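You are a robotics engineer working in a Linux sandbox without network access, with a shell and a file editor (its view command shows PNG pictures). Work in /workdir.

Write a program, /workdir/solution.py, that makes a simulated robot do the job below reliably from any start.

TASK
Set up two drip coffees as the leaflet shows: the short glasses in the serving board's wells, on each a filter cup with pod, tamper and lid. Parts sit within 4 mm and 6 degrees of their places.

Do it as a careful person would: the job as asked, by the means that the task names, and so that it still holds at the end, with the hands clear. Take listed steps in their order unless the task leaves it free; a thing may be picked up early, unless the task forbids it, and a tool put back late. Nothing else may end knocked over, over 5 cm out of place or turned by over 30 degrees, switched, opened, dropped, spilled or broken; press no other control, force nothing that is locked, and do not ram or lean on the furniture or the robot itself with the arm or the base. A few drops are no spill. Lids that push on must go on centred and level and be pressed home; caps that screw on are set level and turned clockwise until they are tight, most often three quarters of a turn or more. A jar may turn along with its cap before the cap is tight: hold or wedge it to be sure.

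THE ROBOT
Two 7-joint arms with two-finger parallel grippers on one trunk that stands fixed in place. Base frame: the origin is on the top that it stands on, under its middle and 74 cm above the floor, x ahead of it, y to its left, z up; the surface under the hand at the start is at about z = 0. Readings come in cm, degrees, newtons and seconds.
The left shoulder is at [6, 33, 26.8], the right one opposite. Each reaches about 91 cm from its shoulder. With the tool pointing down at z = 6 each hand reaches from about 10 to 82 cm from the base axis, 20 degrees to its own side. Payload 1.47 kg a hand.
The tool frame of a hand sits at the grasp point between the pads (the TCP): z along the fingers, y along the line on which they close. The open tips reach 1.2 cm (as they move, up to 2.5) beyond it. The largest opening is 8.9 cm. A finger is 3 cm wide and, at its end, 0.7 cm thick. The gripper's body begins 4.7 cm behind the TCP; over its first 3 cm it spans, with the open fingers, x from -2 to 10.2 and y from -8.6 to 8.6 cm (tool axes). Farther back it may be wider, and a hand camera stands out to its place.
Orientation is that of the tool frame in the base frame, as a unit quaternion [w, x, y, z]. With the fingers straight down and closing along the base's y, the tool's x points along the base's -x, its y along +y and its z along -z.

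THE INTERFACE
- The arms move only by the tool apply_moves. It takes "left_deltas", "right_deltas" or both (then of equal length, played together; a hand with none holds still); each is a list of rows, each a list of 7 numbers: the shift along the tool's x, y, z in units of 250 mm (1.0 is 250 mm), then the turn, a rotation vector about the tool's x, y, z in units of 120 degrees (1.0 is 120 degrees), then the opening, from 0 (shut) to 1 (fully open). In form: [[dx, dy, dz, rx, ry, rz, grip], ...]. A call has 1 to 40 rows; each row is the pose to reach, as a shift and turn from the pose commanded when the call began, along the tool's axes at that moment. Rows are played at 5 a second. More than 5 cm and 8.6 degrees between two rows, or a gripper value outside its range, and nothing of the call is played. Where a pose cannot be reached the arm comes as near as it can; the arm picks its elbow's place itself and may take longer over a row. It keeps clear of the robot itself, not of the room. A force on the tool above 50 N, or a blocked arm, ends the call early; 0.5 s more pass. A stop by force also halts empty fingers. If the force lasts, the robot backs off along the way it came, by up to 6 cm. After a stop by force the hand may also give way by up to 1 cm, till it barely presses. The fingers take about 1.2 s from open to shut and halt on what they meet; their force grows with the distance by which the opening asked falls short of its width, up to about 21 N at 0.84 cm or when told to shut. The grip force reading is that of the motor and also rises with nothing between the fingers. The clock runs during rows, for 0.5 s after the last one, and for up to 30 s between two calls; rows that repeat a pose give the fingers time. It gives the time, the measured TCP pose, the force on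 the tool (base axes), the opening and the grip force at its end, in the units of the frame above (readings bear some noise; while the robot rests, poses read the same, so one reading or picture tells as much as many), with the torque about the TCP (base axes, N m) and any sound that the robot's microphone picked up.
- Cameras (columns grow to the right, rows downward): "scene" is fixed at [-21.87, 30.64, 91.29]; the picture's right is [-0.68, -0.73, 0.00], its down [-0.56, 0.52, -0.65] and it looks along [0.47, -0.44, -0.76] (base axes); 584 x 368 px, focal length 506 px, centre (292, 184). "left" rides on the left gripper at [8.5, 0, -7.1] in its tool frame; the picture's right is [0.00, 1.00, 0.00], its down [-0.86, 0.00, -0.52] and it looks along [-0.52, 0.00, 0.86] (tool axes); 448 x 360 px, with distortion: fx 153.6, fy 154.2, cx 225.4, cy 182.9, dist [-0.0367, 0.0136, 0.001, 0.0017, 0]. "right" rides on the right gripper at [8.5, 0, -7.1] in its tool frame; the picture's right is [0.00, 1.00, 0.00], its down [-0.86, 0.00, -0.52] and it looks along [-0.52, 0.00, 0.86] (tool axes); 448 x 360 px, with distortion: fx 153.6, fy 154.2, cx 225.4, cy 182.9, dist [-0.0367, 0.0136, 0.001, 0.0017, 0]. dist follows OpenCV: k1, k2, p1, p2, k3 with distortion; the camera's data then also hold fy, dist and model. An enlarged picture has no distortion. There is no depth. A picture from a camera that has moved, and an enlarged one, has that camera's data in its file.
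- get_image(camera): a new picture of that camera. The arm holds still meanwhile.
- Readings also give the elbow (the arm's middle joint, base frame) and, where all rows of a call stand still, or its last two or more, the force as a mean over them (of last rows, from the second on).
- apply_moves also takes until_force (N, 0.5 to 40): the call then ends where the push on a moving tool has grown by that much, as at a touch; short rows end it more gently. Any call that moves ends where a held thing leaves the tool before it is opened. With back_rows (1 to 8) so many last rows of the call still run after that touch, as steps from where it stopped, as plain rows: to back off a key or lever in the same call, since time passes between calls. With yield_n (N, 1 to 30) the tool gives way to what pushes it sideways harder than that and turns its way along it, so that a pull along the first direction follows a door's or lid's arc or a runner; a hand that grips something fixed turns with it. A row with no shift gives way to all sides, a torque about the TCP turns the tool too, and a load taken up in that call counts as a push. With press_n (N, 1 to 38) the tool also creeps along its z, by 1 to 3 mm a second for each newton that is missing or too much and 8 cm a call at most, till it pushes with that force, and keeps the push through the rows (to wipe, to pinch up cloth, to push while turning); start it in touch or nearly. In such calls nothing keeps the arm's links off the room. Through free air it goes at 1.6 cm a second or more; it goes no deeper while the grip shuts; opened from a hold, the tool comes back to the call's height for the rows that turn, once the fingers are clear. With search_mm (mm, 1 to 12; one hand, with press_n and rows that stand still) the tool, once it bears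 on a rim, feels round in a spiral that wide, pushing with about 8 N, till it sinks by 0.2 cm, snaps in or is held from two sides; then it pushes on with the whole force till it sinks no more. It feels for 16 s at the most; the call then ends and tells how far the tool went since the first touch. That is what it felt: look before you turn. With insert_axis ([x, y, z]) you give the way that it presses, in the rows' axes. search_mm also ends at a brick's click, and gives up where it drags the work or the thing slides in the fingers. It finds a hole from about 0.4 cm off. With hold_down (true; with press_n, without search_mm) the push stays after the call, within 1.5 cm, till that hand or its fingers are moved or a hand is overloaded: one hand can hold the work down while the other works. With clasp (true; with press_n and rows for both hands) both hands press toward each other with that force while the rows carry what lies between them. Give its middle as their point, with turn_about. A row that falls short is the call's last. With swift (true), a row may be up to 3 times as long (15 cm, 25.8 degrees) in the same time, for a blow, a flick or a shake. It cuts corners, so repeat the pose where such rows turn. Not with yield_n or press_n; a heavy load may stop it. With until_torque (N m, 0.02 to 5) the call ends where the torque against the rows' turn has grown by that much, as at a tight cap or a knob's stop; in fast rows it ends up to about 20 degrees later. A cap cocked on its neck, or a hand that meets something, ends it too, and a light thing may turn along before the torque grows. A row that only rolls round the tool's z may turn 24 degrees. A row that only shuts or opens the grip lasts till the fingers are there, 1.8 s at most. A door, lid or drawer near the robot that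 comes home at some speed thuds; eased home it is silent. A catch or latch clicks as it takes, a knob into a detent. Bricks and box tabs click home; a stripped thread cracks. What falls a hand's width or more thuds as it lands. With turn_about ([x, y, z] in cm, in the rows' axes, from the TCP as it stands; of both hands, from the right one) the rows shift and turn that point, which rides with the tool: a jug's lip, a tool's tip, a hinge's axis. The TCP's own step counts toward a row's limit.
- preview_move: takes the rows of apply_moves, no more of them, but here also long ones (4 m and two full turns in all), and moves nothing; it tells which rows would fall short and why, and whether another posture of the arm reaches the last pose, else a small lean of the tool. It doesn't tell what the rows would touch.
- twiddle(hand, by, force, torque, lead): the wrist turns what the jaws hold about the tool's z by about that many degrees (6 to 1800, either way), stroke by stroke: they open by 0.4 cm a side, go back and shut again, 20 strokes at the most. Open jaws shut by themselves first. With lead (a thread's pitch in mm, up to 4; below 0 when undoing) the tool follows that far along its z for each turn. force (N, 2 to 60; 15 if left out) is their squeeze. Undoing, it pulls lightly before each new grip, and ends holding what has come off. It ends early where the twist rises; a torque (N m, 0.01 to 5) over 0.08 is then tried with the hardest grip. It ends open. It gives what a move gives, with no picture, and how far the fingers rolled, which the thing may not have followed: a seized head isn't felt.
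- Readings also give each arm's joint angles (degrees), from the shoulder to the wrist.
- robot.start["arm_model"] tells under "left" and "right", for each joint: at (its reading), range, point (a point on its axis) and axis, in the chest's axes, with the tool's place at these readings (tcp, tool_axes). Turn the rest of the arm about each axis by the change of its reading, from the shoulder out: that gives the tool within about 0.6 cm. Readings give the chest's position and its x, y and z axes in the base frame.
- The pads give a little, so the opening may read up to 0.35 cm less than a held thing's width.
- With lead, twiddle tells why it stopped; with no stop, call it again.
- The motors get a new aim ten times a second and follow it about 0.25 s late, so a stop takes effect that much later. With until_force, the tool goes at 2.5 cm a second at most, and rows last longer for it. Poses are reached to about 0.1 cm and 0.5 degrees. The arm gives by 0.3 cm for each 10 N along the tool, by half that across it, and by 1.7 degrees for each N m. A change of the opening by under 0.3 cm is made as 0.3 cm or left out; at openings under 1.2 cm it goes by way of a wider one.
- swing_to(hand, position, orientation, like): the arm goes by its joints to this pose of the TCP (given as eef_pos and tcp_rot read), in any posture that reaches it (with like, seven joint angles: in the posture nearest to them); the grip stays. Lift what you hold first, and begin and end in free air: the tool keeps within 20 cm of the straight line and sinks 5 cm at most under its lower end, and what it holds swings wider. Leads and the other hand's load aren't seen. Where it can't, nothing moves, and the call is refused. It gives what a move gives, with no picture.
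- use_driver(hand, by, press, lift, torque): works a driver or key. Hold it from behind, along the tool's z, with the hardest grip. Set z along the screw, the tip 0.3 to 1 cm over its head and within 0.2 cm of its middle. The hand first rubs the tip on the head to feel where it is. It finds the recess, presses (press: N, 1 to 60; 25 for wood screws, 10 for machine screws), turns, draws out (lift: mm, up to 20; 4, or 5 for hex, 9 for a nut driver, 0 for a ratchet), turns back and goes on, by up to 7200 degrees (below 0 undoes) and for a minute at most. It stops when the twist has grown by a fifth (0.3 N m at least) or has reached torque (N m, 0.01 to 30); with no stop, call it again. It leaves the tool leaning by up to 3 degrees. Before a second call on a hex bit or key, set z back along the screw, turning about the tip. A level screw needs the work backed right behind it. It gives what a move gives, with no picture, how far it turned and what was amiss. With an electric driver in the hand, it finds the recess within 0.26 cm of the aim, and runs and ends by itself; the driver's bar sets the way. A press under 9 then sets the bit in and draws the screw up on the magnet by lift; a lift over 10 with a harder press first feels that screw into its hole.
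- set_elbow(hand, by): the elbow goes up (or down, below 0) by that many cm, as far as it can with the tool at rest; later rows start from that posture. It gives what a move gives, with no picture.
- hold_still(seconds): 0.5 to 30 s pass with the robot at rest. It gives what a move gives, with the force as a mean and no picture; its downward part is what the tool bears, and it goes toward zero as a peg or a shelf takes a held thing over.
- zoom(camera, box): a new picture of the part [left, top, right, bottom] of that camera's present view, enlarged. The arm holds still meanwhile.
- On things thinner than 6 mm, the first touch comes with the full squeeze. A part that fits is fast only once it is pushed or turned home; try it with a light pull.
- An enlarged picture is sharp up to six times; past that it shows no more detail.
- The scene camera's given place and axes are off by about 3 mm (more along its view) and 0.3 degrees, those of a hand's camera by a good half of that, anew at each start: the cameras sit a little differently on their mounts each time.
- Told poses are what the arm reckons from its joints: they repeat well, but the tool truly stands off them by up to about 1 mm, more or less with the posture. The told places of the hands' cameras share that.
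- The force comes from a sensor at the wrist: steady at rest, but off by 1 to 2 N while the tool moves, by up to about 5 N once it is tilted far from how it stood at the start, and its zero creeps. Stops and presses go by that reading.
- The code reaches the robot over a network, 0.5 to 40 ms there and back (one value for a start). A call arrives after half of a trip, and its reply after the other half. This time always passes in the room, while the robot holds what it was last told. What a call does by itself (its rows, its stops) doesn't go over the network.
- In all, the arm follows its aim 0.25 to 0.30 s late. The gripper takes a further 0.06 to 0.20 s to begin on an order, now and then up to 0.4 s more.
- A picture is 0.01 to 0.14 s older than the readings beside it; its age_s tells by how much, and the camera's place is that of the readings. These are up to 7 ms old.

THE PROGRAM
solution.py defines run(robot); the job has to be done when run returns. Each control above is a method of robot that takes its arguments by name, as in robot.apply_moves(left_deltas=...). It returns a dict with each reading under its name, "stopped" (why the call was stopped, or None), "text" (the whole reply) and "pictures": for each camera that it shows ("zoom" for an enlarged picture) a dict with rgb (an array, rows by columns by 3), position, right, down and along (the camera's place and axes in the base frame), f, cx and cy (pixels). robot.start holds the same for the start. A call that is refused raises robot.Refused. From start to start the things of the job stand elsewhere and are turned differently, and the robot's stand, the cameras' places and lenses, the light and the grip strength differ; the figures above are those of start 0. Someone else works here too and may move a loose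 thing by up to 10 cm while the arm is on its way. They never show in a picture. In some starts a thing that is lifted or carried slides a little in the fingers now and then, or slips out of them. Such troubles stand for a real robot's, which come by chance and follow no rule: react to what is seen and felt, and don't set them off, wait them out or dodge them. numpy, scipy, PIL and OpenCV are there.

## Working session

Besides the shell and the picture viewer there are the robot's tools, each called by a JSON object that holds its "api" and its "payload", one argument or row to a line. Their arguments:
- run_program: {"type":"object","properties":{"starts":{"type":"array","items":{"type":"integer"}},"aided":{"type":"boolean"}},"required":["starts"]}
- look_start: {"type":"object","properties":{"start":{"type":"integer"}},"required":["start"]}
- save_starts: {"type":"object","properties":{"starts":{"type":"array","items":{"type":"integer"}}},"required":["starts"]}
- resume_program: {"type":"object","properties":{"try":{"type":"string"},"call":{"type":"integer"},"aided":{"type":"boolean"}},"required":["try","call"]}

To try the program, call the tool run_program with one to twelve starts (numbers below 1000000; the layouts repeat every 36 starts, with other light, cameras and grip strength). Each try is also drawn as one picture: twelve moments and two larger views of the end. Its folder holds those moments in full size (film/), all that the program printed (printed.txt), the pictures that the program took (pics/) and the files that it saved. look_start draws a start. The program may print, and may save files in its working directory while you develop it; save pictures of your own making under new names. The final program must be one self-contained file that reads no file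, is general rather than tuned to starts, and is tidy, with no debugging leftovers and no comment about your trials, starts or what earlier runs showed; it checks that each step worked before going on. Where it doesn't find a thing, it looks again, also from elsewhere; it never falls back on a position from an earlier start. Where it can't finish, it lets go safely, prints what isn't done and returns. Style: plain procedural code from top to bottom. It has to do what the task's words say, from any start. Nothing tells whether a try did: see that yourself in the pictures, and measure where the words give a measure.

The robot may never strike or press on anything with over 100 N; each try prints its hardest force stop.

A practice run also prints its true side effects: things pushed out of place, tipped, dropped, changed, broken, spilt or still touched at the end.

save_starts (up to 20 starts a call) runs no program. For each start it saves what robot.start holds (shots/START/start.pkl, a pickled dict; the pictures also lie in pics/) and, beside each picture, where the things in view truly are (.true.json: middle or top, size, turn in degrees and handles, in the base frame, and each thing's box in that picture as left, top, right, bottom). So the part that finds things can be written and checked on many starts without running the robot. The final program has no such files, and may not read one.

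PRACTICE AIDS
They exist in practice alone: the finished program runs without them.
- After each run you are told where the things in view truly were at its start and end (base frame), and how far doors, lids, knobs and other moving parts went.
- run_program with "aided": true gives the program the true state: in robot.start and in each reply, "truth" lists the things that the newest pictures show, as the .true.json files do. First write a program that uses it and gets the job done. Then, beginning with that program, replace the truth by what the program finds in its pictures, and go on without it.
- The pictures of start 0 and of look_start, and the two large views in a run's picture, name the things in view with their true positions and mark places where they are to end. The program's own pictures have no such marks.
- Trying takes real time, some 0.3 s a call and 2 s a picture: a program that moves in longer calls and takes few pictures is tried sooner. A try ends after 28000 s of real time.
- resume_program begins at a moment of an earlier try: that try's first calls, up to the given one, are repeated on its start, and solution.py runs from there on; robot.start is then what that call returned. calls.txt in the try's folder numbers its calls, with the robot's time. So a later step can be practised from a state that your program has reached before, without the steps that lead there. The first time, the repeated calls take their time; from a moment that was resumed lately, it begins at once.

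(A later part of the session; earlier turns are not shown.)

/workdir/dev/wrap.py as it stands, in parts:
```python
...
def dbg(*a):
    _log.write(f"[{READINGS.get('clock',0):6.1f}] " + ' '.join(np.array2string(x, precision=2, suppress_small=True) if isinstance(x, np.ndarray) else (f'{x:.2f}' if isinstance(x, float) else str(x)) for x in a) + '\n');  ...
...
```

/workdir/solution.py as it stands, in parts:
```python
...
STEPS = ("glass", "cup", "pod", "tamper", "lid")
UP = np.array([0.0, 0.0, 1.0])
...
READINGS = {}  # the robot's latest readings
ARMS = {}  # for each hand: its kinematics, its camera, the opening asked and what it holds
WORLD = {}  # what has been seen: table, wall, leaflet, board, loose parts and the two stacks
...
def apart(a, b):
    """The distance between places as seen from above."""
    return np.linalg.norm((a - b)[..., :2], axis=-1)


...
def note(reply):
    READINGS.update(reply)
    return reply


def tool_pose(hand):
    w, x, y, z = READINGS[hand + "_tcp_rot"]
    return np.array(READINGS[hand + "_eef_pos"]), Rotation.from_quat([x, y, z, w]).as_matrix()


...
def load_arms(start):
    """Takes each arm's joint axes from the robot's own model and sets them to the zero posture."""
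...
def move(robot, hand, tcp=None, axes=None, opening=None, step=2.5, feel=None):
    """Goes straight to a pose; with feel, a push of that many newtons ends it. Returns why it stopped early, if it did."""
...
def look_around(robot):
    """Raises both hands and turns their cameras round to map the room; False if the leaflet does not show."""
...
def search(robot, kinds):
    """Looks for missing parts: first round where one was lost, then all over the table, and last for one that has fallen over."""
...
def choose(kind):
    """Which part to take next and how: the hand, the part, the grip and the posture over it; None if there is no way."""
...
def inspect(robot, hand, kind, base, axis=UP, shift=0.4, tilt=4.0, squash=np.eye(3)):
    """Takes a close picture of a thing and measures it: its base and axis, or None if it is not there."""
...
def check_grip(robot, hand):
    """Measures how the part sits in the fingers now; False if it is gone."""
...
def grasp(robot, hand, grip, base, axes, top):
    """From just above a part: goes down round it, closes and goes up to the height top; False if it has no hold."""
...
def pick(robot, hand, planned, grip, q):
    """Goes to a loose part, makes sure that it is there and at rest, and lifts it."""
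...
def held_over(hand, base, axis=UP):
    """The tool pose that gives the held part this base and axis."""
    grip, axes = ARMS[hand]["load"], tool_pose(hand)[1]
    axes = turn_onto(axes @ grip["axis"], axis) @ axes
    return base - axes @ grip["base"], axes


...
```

```bash
cd /workdir && cat dev/p4_see.py
```

```text
# ---------------------------------------------------------------- seeing

# The circular edges (radius, height) by which each thing is known.
RINGS = {
    "well": [(2.72, 0.0)],
    "glass": [(2.96, 7.8), (2.72, 7.8), (2.2, 1.1)],
    "cup": [(2.88, 5.8), (2.68, 5.8), (4.2, 0.95)],
    "pod": [(2.3, 1.3), (2.35, 0.8)],
    "tamper": [(2.4, 0.3)],
    "lid": [(3.1, 0.9)],
}
FINE_RINGS = {
    "well": [],
    "glass": [(2.45, 0.0)],
    "cup": [],
    "pod": [(2.05, 1.6), (2.3, 0.3)],
    "tamper": [(2.4, 0.0), (0.66, 2.9)],
    "lid": [(3.1, 0.7), (0.7, 3.0)],
}
# The two ends (radius, height) of the wall that shows against the table; of a glass, that is the inner one.
WALLS = {
    "glass": [(2.2, 0.4), (2.72, 7.5)],
    "cup": [(2.88, 1.5), (2.88, 5.6)],
    "pod": [(2.35, 0.6), (2.35, 1.0)],
    "tamper": [(2.4, 0.0), (2.4, 0.3)],
    "lid": [(3.1, 0.7), (3.1, 0.9)],
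}
LYING = {"glass": 86, "cup": 104}  # the lean of a tall part that lies on its side
# For each part, the usual match of its rings, and the colours on it and round it: (colour, radius, height, least share).
LOOKS = {
    "glass": (0.58, [("green", 2.5, 7.8, 0.5), ("clear", 1.3, 1.1, 0.8), ("green", 3.8, 0.0, 0.6)]),
    "cup": (0.56, [("metal", 2.2, 5.8, 0.8), ("metal", 3.6, 0.95, 0.7), ("green", 5.0, 0.0, 0.4)]),
    "pod": (0.72, [("brown", 1.5, 1.6, 0.9), ("green", 3.2, 0.0, 0.5)]),
    "tamper": (0.86, [("metal", 1.8, 0.3, 0.8), ("green", 3.0, 0.0, 0.7)]),
    "lid": (0.85, [("metal", 2.4, 1.0, 0.7), ("dark", 0.35, 2.6, 0.5), ("green", 3.9, 0.0, 0.55)]),
}
DOUBTFUL = 0.75  # a part that matches by no more than this share of the usual may be something else, or may not stand
CAMERA_AT = np.array([8.5, 0.0, -7.1])
CAMERA_AXES = np.array([[0.0, 1.0, 0.0], [-0.856, 0.0, -0.517], [-0.517, 0.0, 0.856]])
TABLE_GRID = np.stack(np.meshgrid(np.arange(-20.0, 130), np.arange(-100.0, 101), [0.0], indexing="ij"), -1)[:, :, 0]


def project(picture, points):
    """The pixels of points in a picture, and whether it shows them above the gripper's body."""
    d = points - picture["position"]
    depth = d @ picture["along"]
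    x, y = (d @ picture[side] / np.maximum(depth, 1e-3) for side in ("right", "down"))
    u, v = picture["cx"] + picture["f"] * x, picture["cy"] + picture["f"] * y
    rows, columns = picture["rgb"].shape[:2]
    return u, v, (depth > 0) & (y < 0.72) & (u >= 0) & (v >= 0) & (u <= columns - 1) & (v <= rows - 1)


def sample(picture, layer, points):
    """A layer's values at the points (0 where they are out of view), and which are in view."""
    u, v, seen = project(picture, points)
    return layer[(v * seen + 0.5).astype(int), (u * seen + 0.5).astype(int)] * seen, seen


def camera_at(hand, tcp, axes):
    """The hand camera's whole view from a tool pose."""
    right, down, along = CAMERA_AXES @ axes.T
    return dict(ARMS[hand]["lens"], position=tcp + axes @ CAMERA_AT, right=right, down=down, along=along)


def hues(rgb):
    """Brightness, green over red and green over blue, the last two as logarithms."""
    red, green, blue = np.moveaxis(np.log(cv2.GaussianBlur(rgb.astype(np.float32), (0, 0), 1) + 3), -1, 0)
    return np.exp(green), green - red, green - blue


def take(robot, hand, box=None):
    """An undistorted picture of a part of the hand's view, with its colours sorted against the table's green."""
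    lens = ARMS[hand]["lens"]
    rows, columns = lens["rgb"].shape[:2]
    box = np.clip([0, 0, columns, rows] if box is None else box, [0, 0, 40, 40], [columns - 40, rows - 40, columns, rows])
    picture = robot.zoom(camera=hand, box=[int(b) for b in box])["pictures"]["zoom"]
    _, a, b = hues(lens["rgb"])
    table = (a > 0.15) & (b > 0.05)
    cast = np.median(a[table]) - 0.35, np.median(b[table]) - 0.22
    light, a, b = hues(picture["rgb"])
    a, b = a - cast[0], b - cast[1]
    green, brown = (a > 0.16) & (b > 0.03) & (light > 25), (a < -0.13) & (light > 12)
    dark = light < 0.42 * np.percentile(light, 99.5)
    return dict(picture, green=green, brown=brown, metal=~green & ~brown, clear=~brown, dark=dark,
                paper=(np.abs(a) < 0.12) & (b < 0.24) & (light > 90))


def take_of(robot, hand, point, size):
    """A picture of a stretch of about this size round a point."""
    view = camera_at(hand, *tool_pose(hand))
    d = point - view["position"]
    depth = max(d @ view["along"], 1.0)
    xy = np.array([d @ view["right"], d @ view["down"]]) / depth
    r2 = min(xy @ xy, 2.0)
    middle = [view["cx"], view["cy"]] + view["f"] * xy * (1 + view["dist"][0] * r2 + view["dist"][1] * r2**2)
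    half = view["f"] * size / 2 / depth * np.sqrt(1 + xy**2)
    return take(robot, hand, [*(middle - half), *(middle + half)])


def climb(score, start, spread, rounds=10, count=400):
    """The best-scoring parameters near the start, by drawing samples ever closer round the best ones."""
    random = np.random.default_rng(0)
    mean, cover = np.array(start, float), np.diag(np.square(spread, dtype=float))
    floor = cover * 1e-5
    for _ in range(rounds):
        tries = random.multivariate_normal(mean, cover, count)
        tries[0] = mean
        best = tries[np.argsort(-score(tries))[:count // 10]]
        mean, cover = best[:count // 40].mean(0), 0.85 * np.cov(best.T) + 0.15 * cover + floor
    return mean, score(mean[None])[0]


def fit_outline(pictures, colour, outline, poses):
    """Finds a flat thing of one colour on the green table, given outline(margin): points just inside and outside it."""

    def score(tries, margin):
        ahead, left = heading(tries[:, 2])[:, None], heading(tries[:, 2] + 90)[:, None]
        base = tries[:, None] * [1, 1, 0]
        total = 0
        for points, sign in zip(outline(margin), (1, -1)):
            world = base + points[:, :1] * ahead + points[:, 1:2] * left + points[:, 2:] * UP
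            taken = [sample(p, p[colour].astype(np.int8) - p["green"], world) for p in pictures]
            total = total + sign * (sum(v for v, _ in taken) / (sum(s for _, s in taken) + 1)).mean(1) / 2
        return total

    rough = np.concatenate([score(batch, 2.0) for batch in np.array_split(poses, len(poses) // 4000 + 1)])
    found = [climb(lambda t: score(t, 0.5) + score(t, 1.5), poses[k], (1.5, 1.5, 4), 6, 200) for k in np.argsort(-rough)[:3]]
    (x, y, yaw), value = max(found, key=lambda f: f[1])
    return dict(at=np.array([x, y, 0.0]), yaw=yaw) if value > 0.5 else None


def table_poses(yaws):
    spots = TABLE_GRID[25:115:3, 35:166:3, :2].reshape(-1, 2)
    return np.array([(x, y, yaw) for x, y in spots[on_table(spots)] for yaw in yaws])


def on_table(points, margin=0.0):
    outline = WORLD["table"]
    return np.array([cv2.pointPolygonTest(outline, (float(p[0]), float(p[1])), True) >= margin for p in points])


def leaflet_outline(margin):
    """In the leaflet's frame, whose origin is the middle of its front foot and whose x runs backward."""
    slope = unit(np.array([LEAFLET_RUN, 0, LEAFLET_TOP]))
    half = LEAFLET_HALF_WIDTH
    edge = [np.array([(0, y, 0) + slope * m for y in np.linspace(-half + 3, half - 3, 7)]
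                     + [(0, side * (half - m), 0) + slope * s for side in (-1, 1) for s in (3, 8, 14, 21)])
            for m in (margin, -margin)]
    edge[1][:7, [0, 2]] = -margin, 0
    return edge


def board_outline(margin):
    (a, b), along, across = BOARD_HALF, np.linspace(-0.8, 0.8, 6), (-0.6, 0, 0.6)
    return [np.array([(t * a, side * (b + m), z) for side in (-1, 1) for t in along]
                     + [(side * (a + m), t * b, z) for side in (-1, 1) for t in across])
            for m, z in ((-margin, BOARD_TOP), (margin + 0.4, BOARD_TOP / 2))]


def map_room(pictures):
    """Finds the table's outline, the leaflet, and the wall along the table's edge behind the leaflet."""
    green = np.any([sample(p, p["green"], TABLE_GRID)[0] for p in pictures], 0).astype(np.uint8)
    _, labels, stats, _ = cv2.connectedComponentsWithStats(cv2.morphologyEx(green, cv2.MORPH_OPEN, np.ones((4, 4))))
    cells = TABLE_GRID[(labels == 1 + stats[1:, cv2.CC_STAT_AREA].argmax()) & (green > 0)]
    WORLD["table"] = cv2.convexHull(cells[:, :2].astype(np.float32))
    WORLD["leaflet"] = fit_outline(pictures, "paper", leaflet_outline, table_poses(np.arange(-130.0, 131, 8)))
    if WORLD["leaflet"]:
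        yaws = WORLD["leaflet"]["yaw"] + np.arange(-30, 30, 0.5)
        depth = cells @ heading(yaws).T
        edge = np.percentile(depth, 99.8, axis=0)
        best = (depth > edge - 3).sum(0).argmax()
        WORLD["wall"] = dict(at=heading(yaws[best]) * (edge[best] + 0.5), yaw=yaws[best])


def edge_field(rgb, blur, over_noise=5):
    """Edges as complex numbers: twice their direction, and a size near 1 on the crest of any clear edge."""
    smooth = cv2.GaussianBlur(np.log(rgb.astype(np.float32) + 15), (0, 0), blur)
    gradient = cv2.Sobel(smooth, cv2.CV_32F, 1, 0) + 1j * cv2.Sobel(smooth, cv2.CV_32F, 0, 1)
    power = (np.abs(gradient) ** 2).sum(2)
    crest = cv2.dilate(power, np.ones((2 * int(1.5 * blur + 0.5) + 1,) * 2))
    noise = over_noise * np.percentile(power[power > 0], 40)
    return ((gradient**2).sum(2) / np.sqrt((power + noise) * (crest + noise))).astype(np.complex64)


def plan_view(picture, height):
    """The picture's edges as a camera looking straight down from the same place would see them."""
    eye = picture["position"]
    rows, columns = picture["rgb"].shape[:2]
    rays = rays_of(picture, np.array([0, columns, 0, columns]), np.array([0, 0, rows, rows]))
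    slopes = np.clip(rays[:, :2] / np.maximum(-rays[:, 2:], 0.05), -1.3, 1.3)
    step = max(1 / picture["f"], 0.12 / (eye[2] - height))
    low = slopes.min(0)
    x, y = np.meshgrid(*(np.arange(a, b + 8 * step, step) for a, b in zip(low, slopes.max(0))))
    u, v, seen = project(picture, eye + np.stack([x, y, -np.ones_like(x)], -1))
    source = cv2.GaussianBlur(picture["rgb"], (0, 0), 0.4 * step * picture["f"])
    flat = cv2.remap(source, u.astype(np.float32), v.astype(np.float32), cv2.INTER_LINEAR, borderMode=cv2.BORDER_REPLICATE)
    return dict(field=edge_field(flat, 0.9) * seen, low=low, step=step, eye=eye)


def upright(plan, kind, height=0.0, rings=None):
    """Places where an upright thing of this kind, standing at this height, matches the edges: (score, base), best first."""
    rings = rings or RINGS[kind]
    eye, step, low = plan["eye"], plan["step"], plan["low"]
    top, total = eye[2] - height - rings[0][1], 0
    for radius, z in rings:
        depth = eye[2] - height - z
        pixels = radius / depth / step
        offsets = np.arange(-int(pixels) - 2, int(pixels) + 3)
        grid = offsets + 1j * offsets[:, None]
        weight = np.maximum(1 - np.abs(np.abs(grid) - pixels), 0)
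        kernel = (weight / weight.sum() * np.exp(2j * np.angle(grid))).astype(np.complex64)
        match = sum(cv2.filter2D(np.ascontiguousarray(part(plan["field"])), -1, np.ascontiguousarray(part(kernel)),
                                 borderType=cv2.BORDER_CONSTANT) for part in (np.real, np.imag))
        scale = top / depth
        aligned = np.column_stack([np.eye(2) * scale, (scale - 1) * low / step])
        total = total + cv2.warpAffine(match, aligned, match.shape[::-1], flags=cv2.INTER_LINEAR | cv2.WARP_INVERSE_MAP) / len(rings)
    span = 2 * int(1.5 / top / step) + 1
    row, column = np.nonzero((total >= cv2.dilate(total, np.ones((span, span)))) & (total > 0.15))
    found = [(float(total[v, u]), np.array([*(eye[:2] + (low + step * np.array([u, v])) * top), height])) for v, u in zip(row, column)]
    return sorted(found, key=lambda f: -f[0])[:8]


def share(picture, colour, base, radius, height):
    """How much of a level ring round this place shows the colour."""
    values, seen = sample(picture, picture[colour], circle(base, UP, radius, height, 24)[0])
    return values.sum() / max(seen.sum(), 1)


def sightings(picture):
    """The loose parts that a picture shows standing on the table."""
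    plan, found = plan_view(picture, 0.0), []
    for kind, (usual, probes) in LOOKS.items():
        for score, at in upright(plan, kind):
            whole = project(picture, circle(at, UP, *RINGS[kind][0], 24)[0])[2].mean() > 0.65
            if whole and score > 0.62 * usual and all(share(picture, c, at, r, z) >= least for c, r, z, least in probes):
                found.append(dict(kind=kind, at=at, axis=UP, score=score / usual))
    return found


def rays_of(picture, u, v):
    return picture["along"] + (np.multiply.outer(u - picture["cx"], picture["right"])
                               + np.multiply.outer(v - picture["cy"], picture["down"])) / picture["f"]


def strangeness(picture):
    """Adds to a picture what belongs to nothing known: its edges, sharp and softened, and where it is paler than the table."""
    eye, (rows, columns) = picture["position"], picture["rgb"].shape[:2]
    rays = rays_of(picture, *np.meshgrid(np.arange(2, columns, 4), np.arange(2, rows, 4)))
    heights = np.array([0, 0.8, 1.6, BOARD_TOP, 3.5, 4.5, 6, 7.5, 9, 11, 13, 15])[:, None, None, None]
    points = eye + rays * (heights - eye[2]) / np.minimum(rays[..., 2:], -0.01)
    x, y, z = np.abs(in_frame(WORLD["board"], points))
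    off_board = np.where(z < BOARD_TOP + 0.1, np.maximum(x - BOARD_HALF[0], y - BOARD_HALF[1]), 50)
    board, face = (off_board < 0.7).any(0), (off_board[3] < -0.7) & (np.hypot(x[3] - WELL_OFFSET, y[3]) > 3.3)
    feet = np.min([apart(points, foot) for foot in [MAST[0, :3]] + [ARMS[hand]["point"][0] for hand in HANDS]], 0) < 8
    known = ((room_gap(points, {}) < 0.4) | feet).any(0) | ~on_table(points[0].reshape(-1, 3), 1).reshape(board.shape)
    table, free = (cv2.resize(np.float32(~known & mask), (columns, rows)) for mask in (~board, ~board | face))
    light, green, _ = hues(picture["rgb"])
    usual_light, usual_green = (np.median(layer[picture["green"]]) if picture["green"].any() else 0 for layer in (light, green))
    sharp = edge_field(picture["rgb"], 1.0, 30) * free
    soft = 2 * (cv2.GaussianBlur(sharp.real, (0, 0), 3) + 1j * cv2.GaussianBlur(sharp.imag, (0, 0), 3))
    pale = np.clip((usual_green - green - 0.08) / 0.05, -1, 1) * table * (light > 0.55 * usual_light)
    return dict(picture, soft=soft, sharp=sharp, pale=pale)


def outline_match(picture, edges, kind, base, axis):
    """For poses of a part: how well they fit a picture's strange edges and pale patches, and how much of the part shows."""
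    seen = project(picture, base + axis * PARTS[kind]["height"] / 2)[2]
    base, axis = base[seen], axis[seen]
    side = unit(np.cross(axis, picture["position"] - base))[:, None]
    radius, height = np.linspace(*WALLS[kind], 6).T[..., None]

    def flanks(margin):
        return np.hstack([base[:, None] + axis[:, None] * height + s * side * (radius + margin) for s in (-1, 1)])

    curves = [circle(base, axis, r, z, 14) for r, z in RINGS[kind] + FINE_RINGS[kind][:1]]
    points, along = np.concatenate(curves + [(flanks(0), axis[:, None].repeat(12, 1))] * (kind in LYING), 2)
    (u, v, _), (u1, v1, _) = project(picture, points), project(picture, points + 0.01 * along)
    found, shown = sample(picture, picture[edges], points)
    inner = np.hstack([circle(base, axis, r - 0.4, z, 4)[0] for r, z in zip(radius, height)] + [flanks(-0.15), flanks(-0.4)])
    outer = np.hstack([flanks(0.15), flanks(0.5)])
    contrast = sample(picture, picture["pale"], inner)[0].mean(1) - sample(picture, picture["pale"], outer)[0].mean(1)
    result = np.zeros((2, len(seen)))
    result[:, seen] = 0.3 * contrast - (found * np.exp(-2j * np.arctan2(v1 - v, u1 - u))).real.mean(1), shown.mean(1)
    return result


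def settled(kind, poses):
    """The bases and axes of parts that rest on the table or the board, given x and y of their middles, their lean and its bearing."""
    axis = leaning(poses[:, 2], poses[:, 3])
    base = poses[:, :3] * [1, 1, 0] - axis * PARTS[kind]["height"] / 2
    rims = np.hstack([circle(base, axis, r, z, 24)[0] for r, z in RINGS[kind] + FINE_RINGS[kind] + [(2.0, 0.0)]])
    x, y, z = in_frame(WORLD["board"], rims)
    ground = BOARD_TOP * (np.abs(x) < BOARD_HALF[0]) * (np.abs(y) < BOARD_HALF[1])
    return base + UP * (ground - z).max(1)[:, None], axis


def fallen(pictures, kind):
    """The part of this kind, however it lies or leans, that best explains what is strange in the pictures; else None."""
    pictures = [strangeness(picture) for picture in pictures]

    def score(poses, edges):
        rests = settled(kind, poses)
        match, shown = sum(outline_match(picture, edges, kind, *rests) for picture in pictures)
        propped = np.abs(poses[:, 2] - LYING.get(kind, 0))
        return match / (shown + 0.3) * (1 - 0.02 * np.minimum(propped, 10)) - 0.002 * apart(rests[0], WORLD["lost"])

    spots = np.stack(np.meshgrid(np.arange(-10, 110, 0.6), np.arange(-85, 85, 0.6), [2.0]), -1).reshape(-1, 3)
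    odd = [cv2.GaussianBlur(np.abs(p["soft"]) + np.maximum(p["pale"], 0), (0, 0), 1.5 * p["f"] / p["position"][2]) for p in pictures]
    busy, shown = sum(np.array(sample(picture, layer, spots)) for picture, layer in zip(pictures, odd))
    spots = spots[np.argsort(-busy / (shown + 0.5))[:400], :2]
    pictures = [p for p in pictures if project(p, np.pad(spots, ((0, 0), (0, 1))))[2].any()]
    rests = [(lean, 360 * k / count) for lean, count in ((0, 1), (18, 6), (36, 10), (68, 20), (LYING.get(kind, 52), 30)) for k in range(count)]
    poses = np.array([(*spot, *rest) for spot in spots for rest in rests])
    rough, fits = np.concatenate([score(batch, "soft") for batch in np.array_split(poses, 10)]), []
    for _ in range(8):
        pose = poses[rough.argmax()]
        rough[(apart(poses[:, :2], pose[:2]) < 2) & (leaning(*poses[:, 2:].T) @ leaning(*pose[2:]) > 0.9)] = -1
        for edges, spread in (("soft", (0.4, 0.4, 4, 10)), ("sharp", (0.2, 0.2, 2, 4))):
            pose, value = climb(lambda tries: score(tries, edges), pose, spread, 6, 120)
        fits.append((value, pose))
    dbg('FALLEN', kind, len(pictures), *[x for f in sorted(fits, key=lambda f: -f[0])[:4] for x in (float(f[0]), f[1].round(1))])
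    value, pose = max(fits, key=lambda fit: fit[0])
    (base,), (axis,) = settled(kind, pose[None])
    return dict(kind=kind, at=base, axis=axis, score=DOUBTFUL) if value > 0.3 else None


def measure(picture, kind, base, axis, shift, tilt, squash=np.eye(3)):
    """Fits a thing's rings to the picture's edges, given its likely base and axis and their leeway: base, axis and match."""
    rings = np.array(RINGS[kind] + FINE_RINGS[kind])
    across = circle(np.zeros(3), axis, np.radians(1), 0.0, 4)[0][:2]
    spread = np.array([*np.broadcast_to(shift, 3), tilt, tilt])
    field = edge_field(picture["rgb"], 1.2)
    offsets = np.arange(-90, 90.1, 0.5)

    def outline(x):
        points, along = np.concatenate([circle(0.0, unit(axis + x[3:] @ across), r, z, 60) for r, z in rings], 1) @ squash
        return np.array([base + x[:3] + points, along])

    def pixels(points):
        u, v, _ = project(picture, points)
        return u + 1j * v

    points = outline(np.zeros(5))[0] - base
    rays = picture["position"] - base - points
    shown = project(picture, points + base)[2]
    for radius, z in rings if kind != "glass" else []:
        rise = z - points @ axis
        crossing = points + rays * (rise / (rays @ axis))[:, None] - axis * z
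        shown &= (rise < 0.01) | (np.linalg.norm(crossing, axis=1) > radius)
    if shown.sum() < 30:
        return base, axis, 0.0

    def scorer(x, blur):
        points, along = outline(x)[:, shown]
        at = pixels(points)
        normal = np.exp(1j * np.angle(1j * (pixels(points + 0.01 * along) - at)))
        slopes = np.array([((pixels(outline(x + 0.01 * e)[0, shown]) - at) / normal).real for e in np.eye(5)]) / 0.01
        spots = (at[:, None] + normal[:, None] * offsets).astype(np.complex64)
        edges = cv2.remap(field.view("2f4").reshape(*field.shape, 2), spots.view("2f4").reshape(*spots.shape, 2), None, cv2.INTER_LINEAR)
        match = (edges.view(np.complex64)[..., 0] / normal[:, None] ** 2).real
        match = cv2.GaussianBlur(np.maximum(match, 0), (0, 1), 2 * blur).ravel()
        rows = np.arange(len(at)) * len(offsets)

        def score(tries):
            steps = np.clip(2 * ((tries - x) @ slopes - offsets[0]) + 0.5, 0, len(offsets) - 1).astype(int)
            return match[rows + steps].mean(1) - 0.006 * np.square(tries / spread).sum(1)

        return score

    tries = np.random.default_rng(0).normal(size=(12000, 5)) * spread * 1.2
    rough, fits = scorer(np.zeros(5), 2.0)(tries), []
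    for _ in range(6):
        x = tries[rough.argmax()]
        rough[np.linalg.norm((tries - x) / spread, axis=1) < 0.8] = -1
        for blur, reach in ((1.5, 0.3), (0.4, 0.1)):
            x, value = climb(scorer(x, blur), x, spread * reach, 8, 240)
        fits.append((value, x))
    value, x = max(fits, key=lambda fit: fit[0])
    return base + x[:3], unit(axis + x[3:] @ across), value
```

```bash
cd /workdir && cat dev/p5_survey.py dev/wrap.py; ls runs
```

```text
# ---------------------------------------------------------------- finding the things


def look_around(robot):
    """Raises both hands and turns their cameras round to map the room; False if the leaflet does not show."""
    pictures = []
    for height, rolls in ((34, (40, -70)), (42, (-150, -20, 90))):
        for hand in HANDS:
            rise(robot, hand, max(height, tool_pose(hand)[0][2]))
            pictures.append(take(robot, hand))
            q = posture(hand)
            for roll in np.sign(robot.start[hand + "_joint angles"][6]) * np.array(rolls):
                swing(robot, hand, np.array([*q[:6], roll]))
                pictures.append(take(robot, hand))
            ARMS[hand]["rest"] = posture(hand)
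        map_room(pictures)
        if WORLD["leaflet"]:
            WORLD["board"] = board_in(pictures)
            dbg('room', WORLD['leaflet'], WORLD['wall'], WORLD['board'])
            for hand in HANDS:
                park(robot, hand)
            return True
    return False


def board_in(pictures):
    return fit_outline(pictures, "brown", board_outline, table_poses(np.arange(0.0, 180, 10)))


def forget(part):
    WORLD["loose"] = [p for p in WORLD["loose"] if p is not part]


def record(found):
    """Enters sightings in the list of loose parts; of two kinds seen in one place the better match stays."""
    for part in found:
        clash = [p for p in WORLD["loose"]
                 if apart(p["at"], part["at"]) < PARTS[p["kind"]]["radius"] + PARTS[part["kind"]]["radius"] - 1]
        if on_table([part["at"]], -2)[0] and all(p["score"] < part["score"] for p in clash if p["kind"] != part["kind"]):
            for p in clash:
                forget(p)
                if p["axis"] is UP and apart(p["at"], part["at"]) < 1.5:
                    part["score"] = max(part["score"], p["score"])
            WORLD["loose"].append(part)


def loose(kind):
    """The loose parts of a kind, the surest first."""
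    return sorted((p for p in WORLD["loose"] if p["kind"] == kind), key=lambda p: -p["score"])


def lacking(kind):
    """The stacks that are still without their part of this kind."""
    return [stack for stack in WORLD["stacks"] if kind not in stack["parts"]]


def record_fallen(pictures, kind):
    """Enters a part that has fallen over in the list of loose parts, if the pictures show one; surplus sightings are dropped."""
    doubtful = [part for part in loose(kind) if part["score"] <= DOUBTFUL]
    WORLD["loose"] = [part for other in STEPS for part in loose(other)[:len(lacking(other))]
                      if other != kind or part["score"] > DOUBTFUL]
    found = fallen(pictures, kind)
    WORLD["loose"] += [found] if found else doubtful


def table_spots():
    """Spots all over the table, as far as the arms reach and the leaflet leaves room."""
    spots = TABLE_GRID[24:115:4, 40:161:4].reshape(-1, 3)
    reach = np.min([apart(spots, ARMS[hand]["point"][0]) for hand in HANDS], 0)
    back, side, _ = in_frame(WORLD["leaflet"], spots)
    return spots[on_table(spots, 2) & (reach < 92) & ((back < -1) | (np.abs(side) > LEAFLET_HALF_WIDTH + 1))]


def views_of(spots, used):
    """As few high poses as will show these spots, away from those used before: (hand, posture, TCP, spots shown)."""
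    views = []
    for hand in HANDS:
        for tcp, axes, q, cost in zip(*high_poses(hand, (18.0, 28.0, 38.0, 48.0, 58.0, 64.0), 33, -12)):
            if np.isfinite(cost) and all(apart(tcp, before) > 9 for before in used):
                camera = camera_at(hand, tcp, axes)
                u, v, seen = project(camera, spots)
                steep = lean_of(unit(camera["position"] - spots)) < 42
                views.append((hand, q, tcp, cost, seen & steep & (np.abs(u - camera["cx"]) < 150) & (v > 22) & (v < 185)))
    todo, chosen = np.ones(len(spots), bool), []
    while views:
        *view, _, shown = max(views, key=lambda view: (view[4] & todo).sum() / (1 + 0.1 * view[3]))
        if not (shown & todo).any():
            break
        chosen.append((*view, spots[shown & todo]))
        todo &= ~shown
    return chosen


def find_board(robot):
    """Looks down on the table, first round the board's last place, until the board shows; False if it never does."""
    before, spots = WORLD["board"], table_spots()
    for area in [spots[apart(spots, before["at"]) < 6], spots] if before else [spots]:
        for hand, q, _, _ in views_of(area, []):
            board = travel(robot, hand, q) and board_in([take(robot, hand)])
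            dbg('BOARD', board)
            if board:
                if before and abs(wrap(board["yaw"] - before["yaw"])) > 90:
                    board["yaw"] += 180
                WORLD["board"] = board
                return True
    return False


def missing(kinds, least_score=0.0):
    return [kind for kind in kinds if sum(p["score"] > least_score for p in loose(kind)) < len(lacking(kind))]


def survey(robot, spots, used, kinds):
    """Looks down on these spots of the table until the parts of these kinds have been seen well; returns the pictures."""
    pictures = []
    for hand, q, tcp, shown in views_of(spots, used) if missing(kinds, DOUBTFUL) else []:
        if not missing(kinds, DOUBTFUL):
            break
        used.append(tcp)
        if not travel(robot, hand, q):
            continue
        u, v, _ = project(camera_at(hand, *tool_pose(hand)), shown)
        for left in (45, 150, 255):
            for top in (0, 85):
                if ((np.abs(u - left - 75) < 62) & (np.abs(v - top - 60) < 50)).any():
                    pictures.append(take(robot, hand, [left, top, left + 150, top + 120]))
                    record(sightings(pictures[-1]))
    dbg('survey', [(p['kind'], p['at'][:2].round(1).tolist(), round(p['score'], 2)) for p in WORLD['loose']])
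    return pictures


def search(robot, kinds):
    """Looks for missing parts: first round where one was lost, then all over the table, and last for one that has fallen over."""
    spots, used, known = table_spots(), [], list(WORLD["loose"])
    near = spots if WORLD["lost"] is None else spots[apart(spots, WORLD["lost"]) < 15]
    pictures = [picture for area in (near, near, spots) for picture in survey(robot, area, used, kinds)]
    if WORLD["lost"] is not None and pictures and missing(kinds, DOUBTFUL):
        for part in known:
            forget(part)
        record_fallen(pictures, kinds[0])


# ================= DEV ONLY =================
import json as _json, time as _time, traceback as _tb
_log = open('dev.log', 'w')
_pics = []
def dbg(*a):
    _log.write(f"[{READINGS.get('clock',0):6.1f}] " + ' '.join(np.array2string(x, precision=2, suppress_small=True) if isinstance(x, np.ndarray) else (f'{x:.2f}' if isinstance(x, float) else str(x)) for x in a) + '\n'); _log.flush()
_KIND={'short glass':'glass','filter cup':'cup','coffee pod':'pod','coffee tamper':'tamper','filter lid':'lid'}
def terr(kind, at, axis=UP):
    c = []
    for t in SPY.truth or []:
        if _KIND.get(t['name']) == kind:
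            c.append((at + axis * PARTS[kind]['height'] / 2 - t['centre'], t['tilt']))
        if kind == 'well' and t['name'] == 'serving board':
            c += [(at - np.array(t['centre']) - UP * 1.2 - s * WELL_OFFSET * heading(t['yaw']), 0) for s in (-1, 1)]
    if not c: return None
    d, tilt = min(c, key=lambda x: np.linalg.norm(x[0]))
    return f"{d.round(2).tolist()}t{tilt}"
class _Spy:
    def dump(s, robot, hand):
        if not s.truth: return
        robot.hold_still(seconds=1.5)
        for cam in ('scene', hand):
            t = robot.get_image(camera=cam).get('truth') or []
            dbg('   TRUTH', cam, [(_KIND[x['name']], x['centre'], x['tilt']) for x in t if x['name'] in _KIND and (x['tilt'] > 2 or np.linalg.norm(np.array(x['centre'][:2]) - WORLD['lost'][:2]) < 14)])
    def judge(s, robot):
        if not s.truth: return
        T = {}
        for cam in ('scene', 'left', 'right'):
            for x in robot.get_image(camera=cam).get('truth') or []: T[x['name'], tuple(x['centre'])] = x
        dbg('END', [(_KIND.get(x['name'], x['name'][-5:]), x['centre'], x['tilt']) for x in T.values() if x['tilt'] > 1])
    def mark(s, kind, base, axis, found, direction, match):
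        import sys
        dbg('  see', kind, sys._getframe(2).f_code.co_name, 'pic', s.pic, 'moved', found - base, 'lean', float(lean_of(direction)), 'match', float(match), 'err', terr(kind, found, direction))
        _pics[-1]['fit'] = dict(kind=kind, base=base.tolist(), axis=axis.tolist(), found=found.tolist(), direction=direction.tolist(), match=float(match))
    def __init__(s, r): s.r = r; s.start = r.start; s.Refused = r.Refused; s.n = 0; s.pic = 0; s.truth = r.start.get('truth')
    def __getattr__(s, name):
        def call(**k):
            s.n += 1
            try: out = getattr(s.r, name)(**k)
            except s.r.Refused as e:
                dbg('REFUSED', s.n, name, str(k)[:200], e); raise
            if name == 'zoom':
                s.pic += 1
                import sys
                f = sys._getframe(1); names = []
                while f and len(names) < 5: names.append(f.f_code.co_name); f = f.f_back
                h = k['camera']
                _pics.append(dict(n=s.pic, call=s.n, hand=h, by=names, truth=out.get('truth'), tcp=READINGS[h+'_eef_pos'], rot=READINGS[h+'_tcp_rot'], opening=READINGS[h+'_opening'], load=(ARMS[h]['load'] or {}).get('kind')))
                if out.get('truth'): s.truth = out['truth']
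            elif name in ('apply_moves', 'swing_to'):
                h = k.get('hand') or ('left' if 'left_deltas' in k else 'right')
                _log.write(f"    #{s.n} {name[:5]} {h[0]} {out[h+'_eef_pos']} q{[round(x) for x in out[h+'_joint angles']]} F{out[h+'_force']} op{out[h+'_opening']} {out[h+'_finger_force']}N {(out['stopped'] or '')[:90]} {' '.join(f'{a}={b}' for a,b in out.items() if 'sound' in a or 'heard' in a or 'short' in a)}\n"); _log.flush()
            return out
        return call
_run = run
def run(robot):
    global SPY
    SPY = _Spy(robot); t = _time.time()
    try: _run(SPY)
    except Exception: dbg('EXC', _tb.format_exc()); print(_tb.format_exc()[-600:])
    finally:
        dbg('real time', _time.time() - t, 'cpu', _time.process_time())
        import pickle; pickle.dump({k: WORLD.get(k) for k in ('wall', 'table', 'leaflet', 'board')}, open('world.pkl', 'wb'))
        _json.dump(_pics, open('pics.json', 'w'))
004_start1
005_start0
006_start0
007_start0
008_start0
009_start16
009_start2
009_start8
010_start0
011_start0
012_start1
012_start16
012_start19
012_start2
012_start28
012_start8
013_start14
013_start16
013_start19
013_start2
013_start22
013_start23
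013_start28
013_start29
013_start30
013_start31
013_start33
013_start8
014_start36
014_start37
014_start39
014_start40
014_start41
014_start42
014_start43
014_start45
014_start46
014_start47
014_start48
014_start49
015_start36
015_start39
015_start40
015_start41
015_start42
015_start46
015_start49
016_start36
016_start37
016_start39
016_start40
016_start41
016_start42
016_start43
016_start45
017_start36
017_start37
017_start40
017_start41
017_start43
017_start45
017_start47
017_start48
018_start50
018_start51
018_start52
018_start53
018_start54
018_start55
018_start56
018_start57
018_start58
018_start59
018_start60
018_start61
```

```bash
cd /workdir && cat tmp/fin.py tmp/pod.py tmp/abs.py; python3 tmp/fin.py runs/018* | tail -40; python3 tmp/pod.py pod runs/018* | tail -30
```

```text
import json,sys,numpy as np,collections
np.set_printoptions(precision=2,suppress=True,linewidth=200)
K={'short glass':'glass','filter cup':'cup','coffee pod':'pod','coffee tamper':'tamper','filter lid':'lid'}
Z=dict(glass=5.1,cup=11.3,pod=10.0,tamper=12.3,lid=15.1)
S=collections.defaultdict(list)
for d in sys.argv[1:]:
    P=json.load(open(d+'/pics.json')); last={}; board=None
    for p in P:
        for t in p['truth'] or []:
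            if t['name']=='serving board': board=t
        if not board: continue
        h=np.array([np.cos(np.radians(board['yaw'])),np.sin(np.radians(board['yaw']))])
        for t in p['truth'] or []:
            k=K.get(t['name'])
            for s in (-1,1):
                o=np.array(t['centre'][:2])-board['centre'][:2]-s*6.2*h
                if k and np.linalg.norm(o)<1.2 and abs(t['centre'][2]-Z[k])<0.7: last[k,s]=(o,t['tilt'],t['centre'][2]-Z[k])
    for (k,s),(o,tilt,dz) in last.items():
        par={'glass':None,'cup':'glass'}.get(k,'cup'); rel=o-(last[par,s][0] if par else 0)
        S[k].append((np.linalg.norm(o),np.linalg.norm(rel),tilt,dz))
        if np.linalg.norm(o)>0.3 or np.linalg.norm(rel)>0.3 or tilt>3: print(d,k,s,'abs',o,'rel',rel,'tilt',tilt,'dz %.1f'%dz)
for k,v in S.items():
    v=np.array(v); print(k,len(v),'abs pct50/90/max',np.percentile(v[:,0],[50,90,100]),'rel',np.percentile(v[:,1],[50,90,100]),'tilt',v[:,2].max(),'dz',v[:,3].min().round(2),v[:,3].max().round(2))
import json,sys,re,numpy as np
from scipy.spatial.transform import Rotation
np.set_printoptions(precision=2,suppress=True,linewidth=200)
K={'short glass':'glass','filter cup':'cup','coffee pod':'pod','coffee tamper':'tamper','filter lid':'lid'}
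kind=sys.argv[1]; R=[]
for d in sys.argv[2:]:
    P=json.load(open(d+'/pics.json'))
    for a,b in zip(P,P[1:]):
        if a.get('fit',{}).get('kind')==kind and 'insert' in a['by'] and b.get('fit',{}).get('kind')==kind and not b['load']:
            near=lambda p,k,at:min([t for t in p['truth'] if K.get(t['name'])==k],key=lambda t:np.linalg.norm(np.array(t['centre'][:2])-at[:2]))
            at=np.array(a['fit']['found']); t0=near(a,kind,at); t1=near(b,kind,at); c=near(b,'cup' if kind not in('cup','glass') else 'glass',at)
            w,x,y,z=a['rot']; A=Rotation.from_quat([x,y,z,w]).as_matrix(); yy=A[:2,1]/np.linalg.norm(A[:2,1]); F=np.array([[-yy[1],yy[0]],yy])
            tilt=np.degrees(np.arccos(-A[2,2]))*np.sign(A[2,0])
            held=F@(np.array(t0['centre'][:2])-c['centre'][:2]); end=F@(np.array(t1['centre'][:2])-c['centre'][:2])
            R.append([*held,*end,tilt,t0['tilt'],a['opening']])
            if np.linalg.norm(end)>0.18: print(d,'held',held,'end',end,'tool tilt %.0f'%tilt,'pod tilt',t0['tilt'],a['opening'])
R=np.array(R); print(len(R),'mean',R.mean(0),'sd',R.std(0)); print(np.corrcoef(R.T)[2:4])
import json,sys,re,numpy as np,collections
from scipy.spatial.transform import Rotation
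np.set_printoptions(precision=2,suppress=True,linewidth=200)
K={'short glass':'glass','filter cup':'cup','coffee pod':'pod','coffee tamper':'tamper','filter lid':'lid'}
R=collections.defaultdict(list)
for d in sys.argv[1:]:
    P={p['n']:p for p in json.load(open(d+'/pics.json'))}
    board=[t for p in P.values() for t in p['truth'] or [] if t['name']=='serving board'][-1]
    h=np.array([np.cos(np.radians(board['yaw'])),np.sin(np.radians(board['yaw']))])
    for l in open(d+'/dev.log'):
        m=re.search(r'see (\w+) set_in pic (\d+)',l)
        if m: p=P[int(m[2])]
        m=re.search(r'PLACED (\w+) rel \[(.*?)\] abs \[(.*?)\]',l)
        if m:
            kind=m[1]; rel,ab=[np.array(list(map(float,x.split())))[:2] for x in (m[2],m[3])]; at=np.array(p['fit']['found'][:2])
            near=lambda k:np.array(min([t for t in p['truth'] if K.get(t['name'])==k],key=lambda t:np.linalg.norm(np.array(t['centre'][:2])-at))['centre'][:2])
            well=min([board['centre'][:2]+s*6.2*h for s in(-1,1)],key=lambda w:np.linalg.norm(w-at))
            tr=near(kind); par=well if kind=='glass' else near('glass' if kind=='cup' else 'cup')
            w,x,y,z=p['rot']; A=Rotation.from_quat([x,y,z,w]).as_matrix(); yy=A[:2,1]/np.linalg.norm(A[:2,1]); F=np.array([[-yy[1],yy[0]],yy])
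            R[kind].append(np.hstack([F@(tr-par),F@(tr-well),F@(rel-(tr-par)),F@(ab-(tr-well))]))
print('columns: true rel, true abs, rel error, abs error')
for k,v in R.items():
    v=np.array(v); print(k,len(v),'mean',v.mean(0),'sd',v.std(0))
runs/018_start51 pod -1 abs [0.1  0.28] rel [0.  0.1] tilt 0 dz 0.0
runs/018_start51 tamper -1 abs [0.3  0.18] rel [0.2 0. ] tilt 0 dz 0.0
runs/018_start51 lid -1 abs [0.1  0.28] rel [0.  0.1] tilt 0 dz 0.0
runs/018_start53 pod -1 abs [-0.28  0.2 ] rel [-0.2  0.1] tilt 0 dz 0.0
runs/018_start55 pod 1 abs [0.4  0.19] rel [0.2 0.1] tilt 0 dz 0.0
runs/018_start55 pod -1 abs [0.1  0.41] rel [0.  0.3] tilt 0 dz 0.0
runs/018_start55 tamper 1 abs [0.3  0.19] rel [0.1 0.1] tilt 0 dz 0.0
runs/018_start55 tamper -1 abs [0.3  0.11] rel [0.2 0. ] tilt 0 dz 0.0
runs/018_start56 pod -1 abs [0.41 0.16] rel [0.2 0.1] tilt 0 dz 0.0
runs/018_start56 tamper -1 abs [0.31 0.06] rel [0.1 0. ] tilt 0 dz 0.0
runs/018_start58 pod 1 abs [-0.09 -0.41] rel [ 0.  -0.2] tilt 0 dz 0.0
runs/018_start60 pod -1 abs [-0.26  0.33] rel [-0.1  0.2] tilt 0 dz 0.0
runs/018_start61 pod 1 abs [-0.28  0.24] rel [-0.2  0.2] tilt 0 dz 0.0
glass 24 abs pct50/90/max [0.09 0.14 0.22] rel [0.09 0.14 0.22] tilt 0.0 dz 0.0 0.0
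cup 24 abs pct50/90/max [0.1  0.21 0.22] rel [0.1  0.14 0.2 ] tilt 0.0 dz 0.0 0.0
pod 24 abs pct50/90/max [0.15 0.42 0.44] rel [0.12 0.22 0.3 ] tilt 0.0 dz 0.0 0.0
tamper 24 abs pct50/90/max [0.18 0.32 0.35] rel [0.1  0.2  0.22] tilt 0.0 dz 0.0 0.0
lid 24 abs pct50/90/max [0.13 0.22 0.3 ] rel [0.1  0.14 0.14] tilt 0.0 dz 0.0 0.0
runs/018_start53 held [ 0.07 -0.07] end [-0.07 -0.21] tool tilt 0 pod tilt 0 4.49
runs/018_start55 held [ 0.09 -0.04] end [ 0.18 -0.08] tool tilt 0 pod tilt 0 4.45
runs/018_start55 held [-0.01 -0.1 ] end [ 0.06 -0.31] tool tilt 0 pod tilt 0 4.48
runs/018_start56 held [0. 0.] end [ 0.24 -0.21] tool tilt -0 pod tilt 0 4.46
runs/018_start57 held [-0.17 -0.1 ] end [-0.01  0.22] tool tilt 12 pod tilt 0 4.43
runs/018_start58 held [0.04 0.09] end [0.11 0.28] tool tilt 0 pod tilt 0 4.45
runs/018_start60 held [0.1 0.2] end [ 0.1 -0.3] tool tilt -12 pod tilt 0 4.48
runs/018_start61 held [-0.05 -0.09] end [-0.01 -0.22] tool tilt 0 pod tilt 0 4.47
24 mean [-0.03 -0.    0.   -0.04 -0.51  0.12  4.45] sd [0.08 0.08 0.1  0.14 4.27 0.33 0.02]
[[ 0.59  0.14  1.   -0.17 -0.02  0.01  0.24]
 [-0.33  0.21 -0.17  1.    0.42  0.23 -0.42]]
```

View /workdir/start0/pics/000_scene.png

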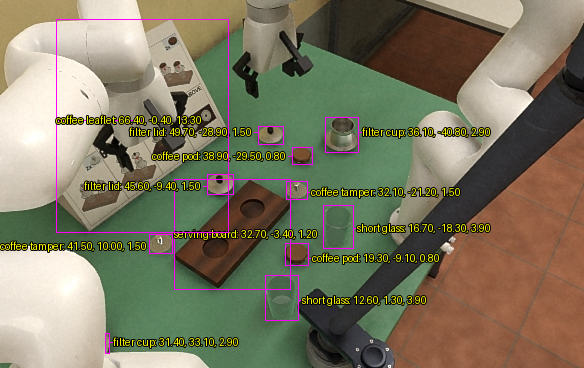

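```bash
cd /workdir && cp solution.py tmp/solution_018.py && cat > tmp/exp_release.py <<'EOF'

def _run(robot):
    note(robot.start)
    load_arms(robot.start)
    WORLD.update(table=None, wall=None, leaflet=None, board=None, lost=None, loose=[],
                 stacks=[dict(parts=[], offset=np.zeros(3)) for _ in range(2)])
    look_around(robot)
    search(robot, STEPS)
    hand, part, grip, q = choose('pod')
    pick(robot, hand, part, grip, q)
    home = part['at'] * [1, 1, 0]
    variants = dict(A=[6.25], B=[4.4, 4.7, 5.0, 6.25], C=[4.8, 6.25], D=[4.55, 4.85, 6.25])
    rnd = np.random.default_rng(1)
    for k in range(36):
        name = 'ABCD'[k % 4]
        move(robot, hand, *held_over(hand, home + UP * 4.7), step=1.5)
        if not check_grip(robot, hand): break
        tcp, axes = tool_pose(hand); g = ARMS[hand]['load']
        before = tcp + axes @ g['base']; t0 = min([np.array(t['centre']) for t in SPY.truth if t['name'] == 'coffee pod'], key=lambda c: apart(c, home))
        ARMS[hand]['load'] = None; ops = []
        for o in variants[name]:
            move(robot, hand, opening=o); ops.append(READINGS[hand + '_opening'])
        move(robot, hand, tcp + UP * 0.5, axes, opening=6.8)
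        seen = inspect(robot, hand, 'pod', before * [1, 1, 0], shift=0.7, tilt=2.0)
        if not seen: break
        t1 = min([np.array(t['centre']) for t in SPY.truth if t['name'] == 'coffee pod'], key=lambda c: apart(c, home))
        dbg('DROP', name, 'seen', ((seen[0] - before) * [1, 1, 0] @ axes)[:2], 'true', ((t1 - t0) * [1, 1, 0] @ axes)[:2], 'grip', g['base'], ops)
        base = seen[0] * [1, 1, 0] + rnd.normal(size=3) * [0.05, 0.05, 0]
        move(robot, hand, (base - axes @ grip['base']) * [1, 1, 0] + UP * 5, axes)
        if not grasp(robot, hand, grip, base, axes, 5): break
EOF
cat dev/p[0-9]_*.py dev/wrap.py tmp/exp_release.py > solution.py; python3 -m py_compile solution.py
```

```text
(no output)
```

{"api": "run_program", "payload": {
  "starts": [0,55,60],
  "aided": true
}}

```text
start 0: the program ran to its end; ended at 481 s after 445 calls; force stops 0; side effects: cf pod is still touched; picture: runs/019_start0/film.png
truly, at the start (base frame, cm): serving board middle [32.7, -3.4, 1.2], turned -79.0 degrees; short glass middle [12.6, 1.3, 3.9], turned 133.0 degrees; filter cup middle [31.4, 33.1, 2.9], turned 34.0 degrees; coffee pod middle [19.3, -9.1, 0.8], turned -12.0 degrees; coffee tamper middle [41.5, 10.0, 1.5], turned 23.0 degrees; filter lid middle [45.6, -9.4, 1.5], turned -164.0 degrees; short glass middle [16.7, -18.3, 3.9], turned -152.0 degrees; filter cup middle [36.1, -40.8, 2.9], turned -76.0 degrees; coffee pod middle [38.9, -29.5, 0.8], turned 129.0 degrees; coffee tamper middle [32.1, -21.2, 1.5], turned -157.0 degrees; filter lid middle [49.7, -28.9, 1.5], turned -73.0 degrees; coffee leaflet middle [66.4, -0.4, 13.3], turned -84.0 degrees
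truly, at the end (base frame, cm): serving board middle [32.7, -3.4, 1.2], turned -79.0 degrees; short glass middle [12.6, 1.3, 3.9], turned 133.0 degrees; filter cup middle [31.4, 33.1, 2.9], turned 34.0 degrees; coffee pod middle [19.4, -9.5, 3.0], turned -23.0 degrees; coffee tamper middle [41.5, 10.0, 1.5], turned 23.0 degrees; filter lid middle [45.6, -9.4, 1.5], turned -164.0 degrees; short glass middle [16.7, -18.3, 3.9], turned -152.0 degrees; filter cup middle [36.1, -40.8, 2.9], turned -76.0 degrees; coffee pod middle [38.9, -29.5, 0.8], turned 129.0 degrees; coffee tamper middle [32.1, -21.2, 1.5], turned -157.0 degrees; filter lid middle [49.7, -28.9, 1.5], turned -73.0 degrees

start 55: the program ran to its end; ended at 432 s after 426 calls; force stops 0; side effects: cf pod is still touched; picture: runs/019_start55/film.png
truly, at the start (base frame, cm): serving board middle [45.2, 19.8, 1.2], turned -75.0 degrees; short glass middle [82.3, 5.5, 3.9], turned -84.0 degrees; filter cup middle [68.6, 33.9, 2.9], turned 89.0 degrees; coffee pod middle [61.2, 5.4, 0.8], turned -120.0 degrees; coffee tamper middle [86.1, -7.8, 1.5], turned 141.0 degrees; filter lid middle [63.1, -4.8, 1.5], turned 18.0 degrees; short glass middle [31.6, 5.7, 3.9], turned 70.0 degrees; filter cup middle [17.1, 8.8, 2.9], turned -115.0 degrees; coffee pod middle [25.7, -4.1, 0.8], turned -180.0 degrees; coffee tamper middle [35.6, -5.5, 1.5], turned -111.0 degrees; filter lid middle [51.1, -8.8, 1.5], turned -167.0 degrees; coffee leaflet middle [70.6, -27.3, 13.3], turned -173.0 degrees
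truly, at the end (base frame, cm): serving board middle [45.2, 19.8, 1.2], turned -75.0 degrees; short glass middle [82.3, 5.5, 3.9], turned -84.0 degrees; filter cup middle [68.6, 33.9, 2.9], turned 89.0 degrees; coffee pod middle [61.1, 5.9, 2.8], turned -130.0 degrees; coffee tamper middle [86.1, -7.8, 1.5], turned 141.0 degrees; filter lid middle [63.1, -4.8, 1.5], turned 18.0 degrees; short glass middle [31.6, 5.7, 3.9], turned 70.0 degrees; filter cup middle [17.1, 8.8, 2.9], turned -115.0 degrees; coffee pod middle [25.7, -4.1, 0.8], turned -180.0 degrees; coffee tamper middle [35.6, -5.5, 1.5], turned -111.0 degrees; filter lid middle [51.1, -8.8, 1.5], turned -167.0 degrees; coffee leaflet middle [70.6, -27.3, 13.3], turned -173.0 degrees

start 60: the program ran to its end; ended at 421 s after 415 calls; force stops 0; side effects: cf pod is still touched; picture: runs/019_start60/film.png
truly, at the start (base frame, cm): serving board middle [38.3, -17.7, 1.2], turned -34.0 degrees; short glass middle [28.4, 7.9, 3.9], turned -82.0 degrees; filter cup middle [19.2, -7.9, 2.9], turned -58.0 degrees; coffee pod middle [12.2, 6.4, 0.8], turned -84.0 degrees; coffee tamper middle [23.8, -22.5, 1.5], turned 8.0 degrees; filter lid middle [42.1, 0.1, 1.5], turned 39.0 degrees; short glass middle [37.7, -38.6, 3.9], turned 44.0 degrees; filter cup middle [32.6, -53.6, 2.9], turned -11.0 degrees; coffee pod middle [74.6, -29.1, 0.8], turned -122.0 degrees; coffee tamper middle [67.6, -26.0, 1.5], turned -45.0 degrees; filter lid middle [52.8, -11.4, 1.5], turned 161.0 degrees; coffee leaflet middle [59.8, 7.2, 13.3], turned -37.0 degrees
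truly, at the end (base frame, cm): serving board middle [38.3, -17.7, 1.2], turned -34.0 degrees; short glass middle [28.4, 7.9, 3.9], turned -82.0 degrees; filter cup middle [19.2, -7.9, 2.9], turned -58.0 degrees; coffee pod middle [12.2, 6.4, 0.8], turned -84.0 degrees; coffee tamper middle [23.8, -22.5, 1.5], turned 8.0 degrees; filter lid middle [42.1, 0.1, 1.5], turned 39.0 degrees; short glass middle [37.7, -38.6, 3.9], turned 44.0 degrees; filter cup middle [32.6, -53.6, 2.9], turned -11.0 degrees; coffee pod middle [74.3, -28.9, 2.9], turned -118.0 degrees; coffee tamper middle [67.6, -26.0, 1.5], turned -45.0 degrees; filter lid middle [52.8, -11.4, 1.5], turned 161.0 degrees; coffee leaflet middle [59.8, 7.2, 13.3], turned -37.0 degrees
```

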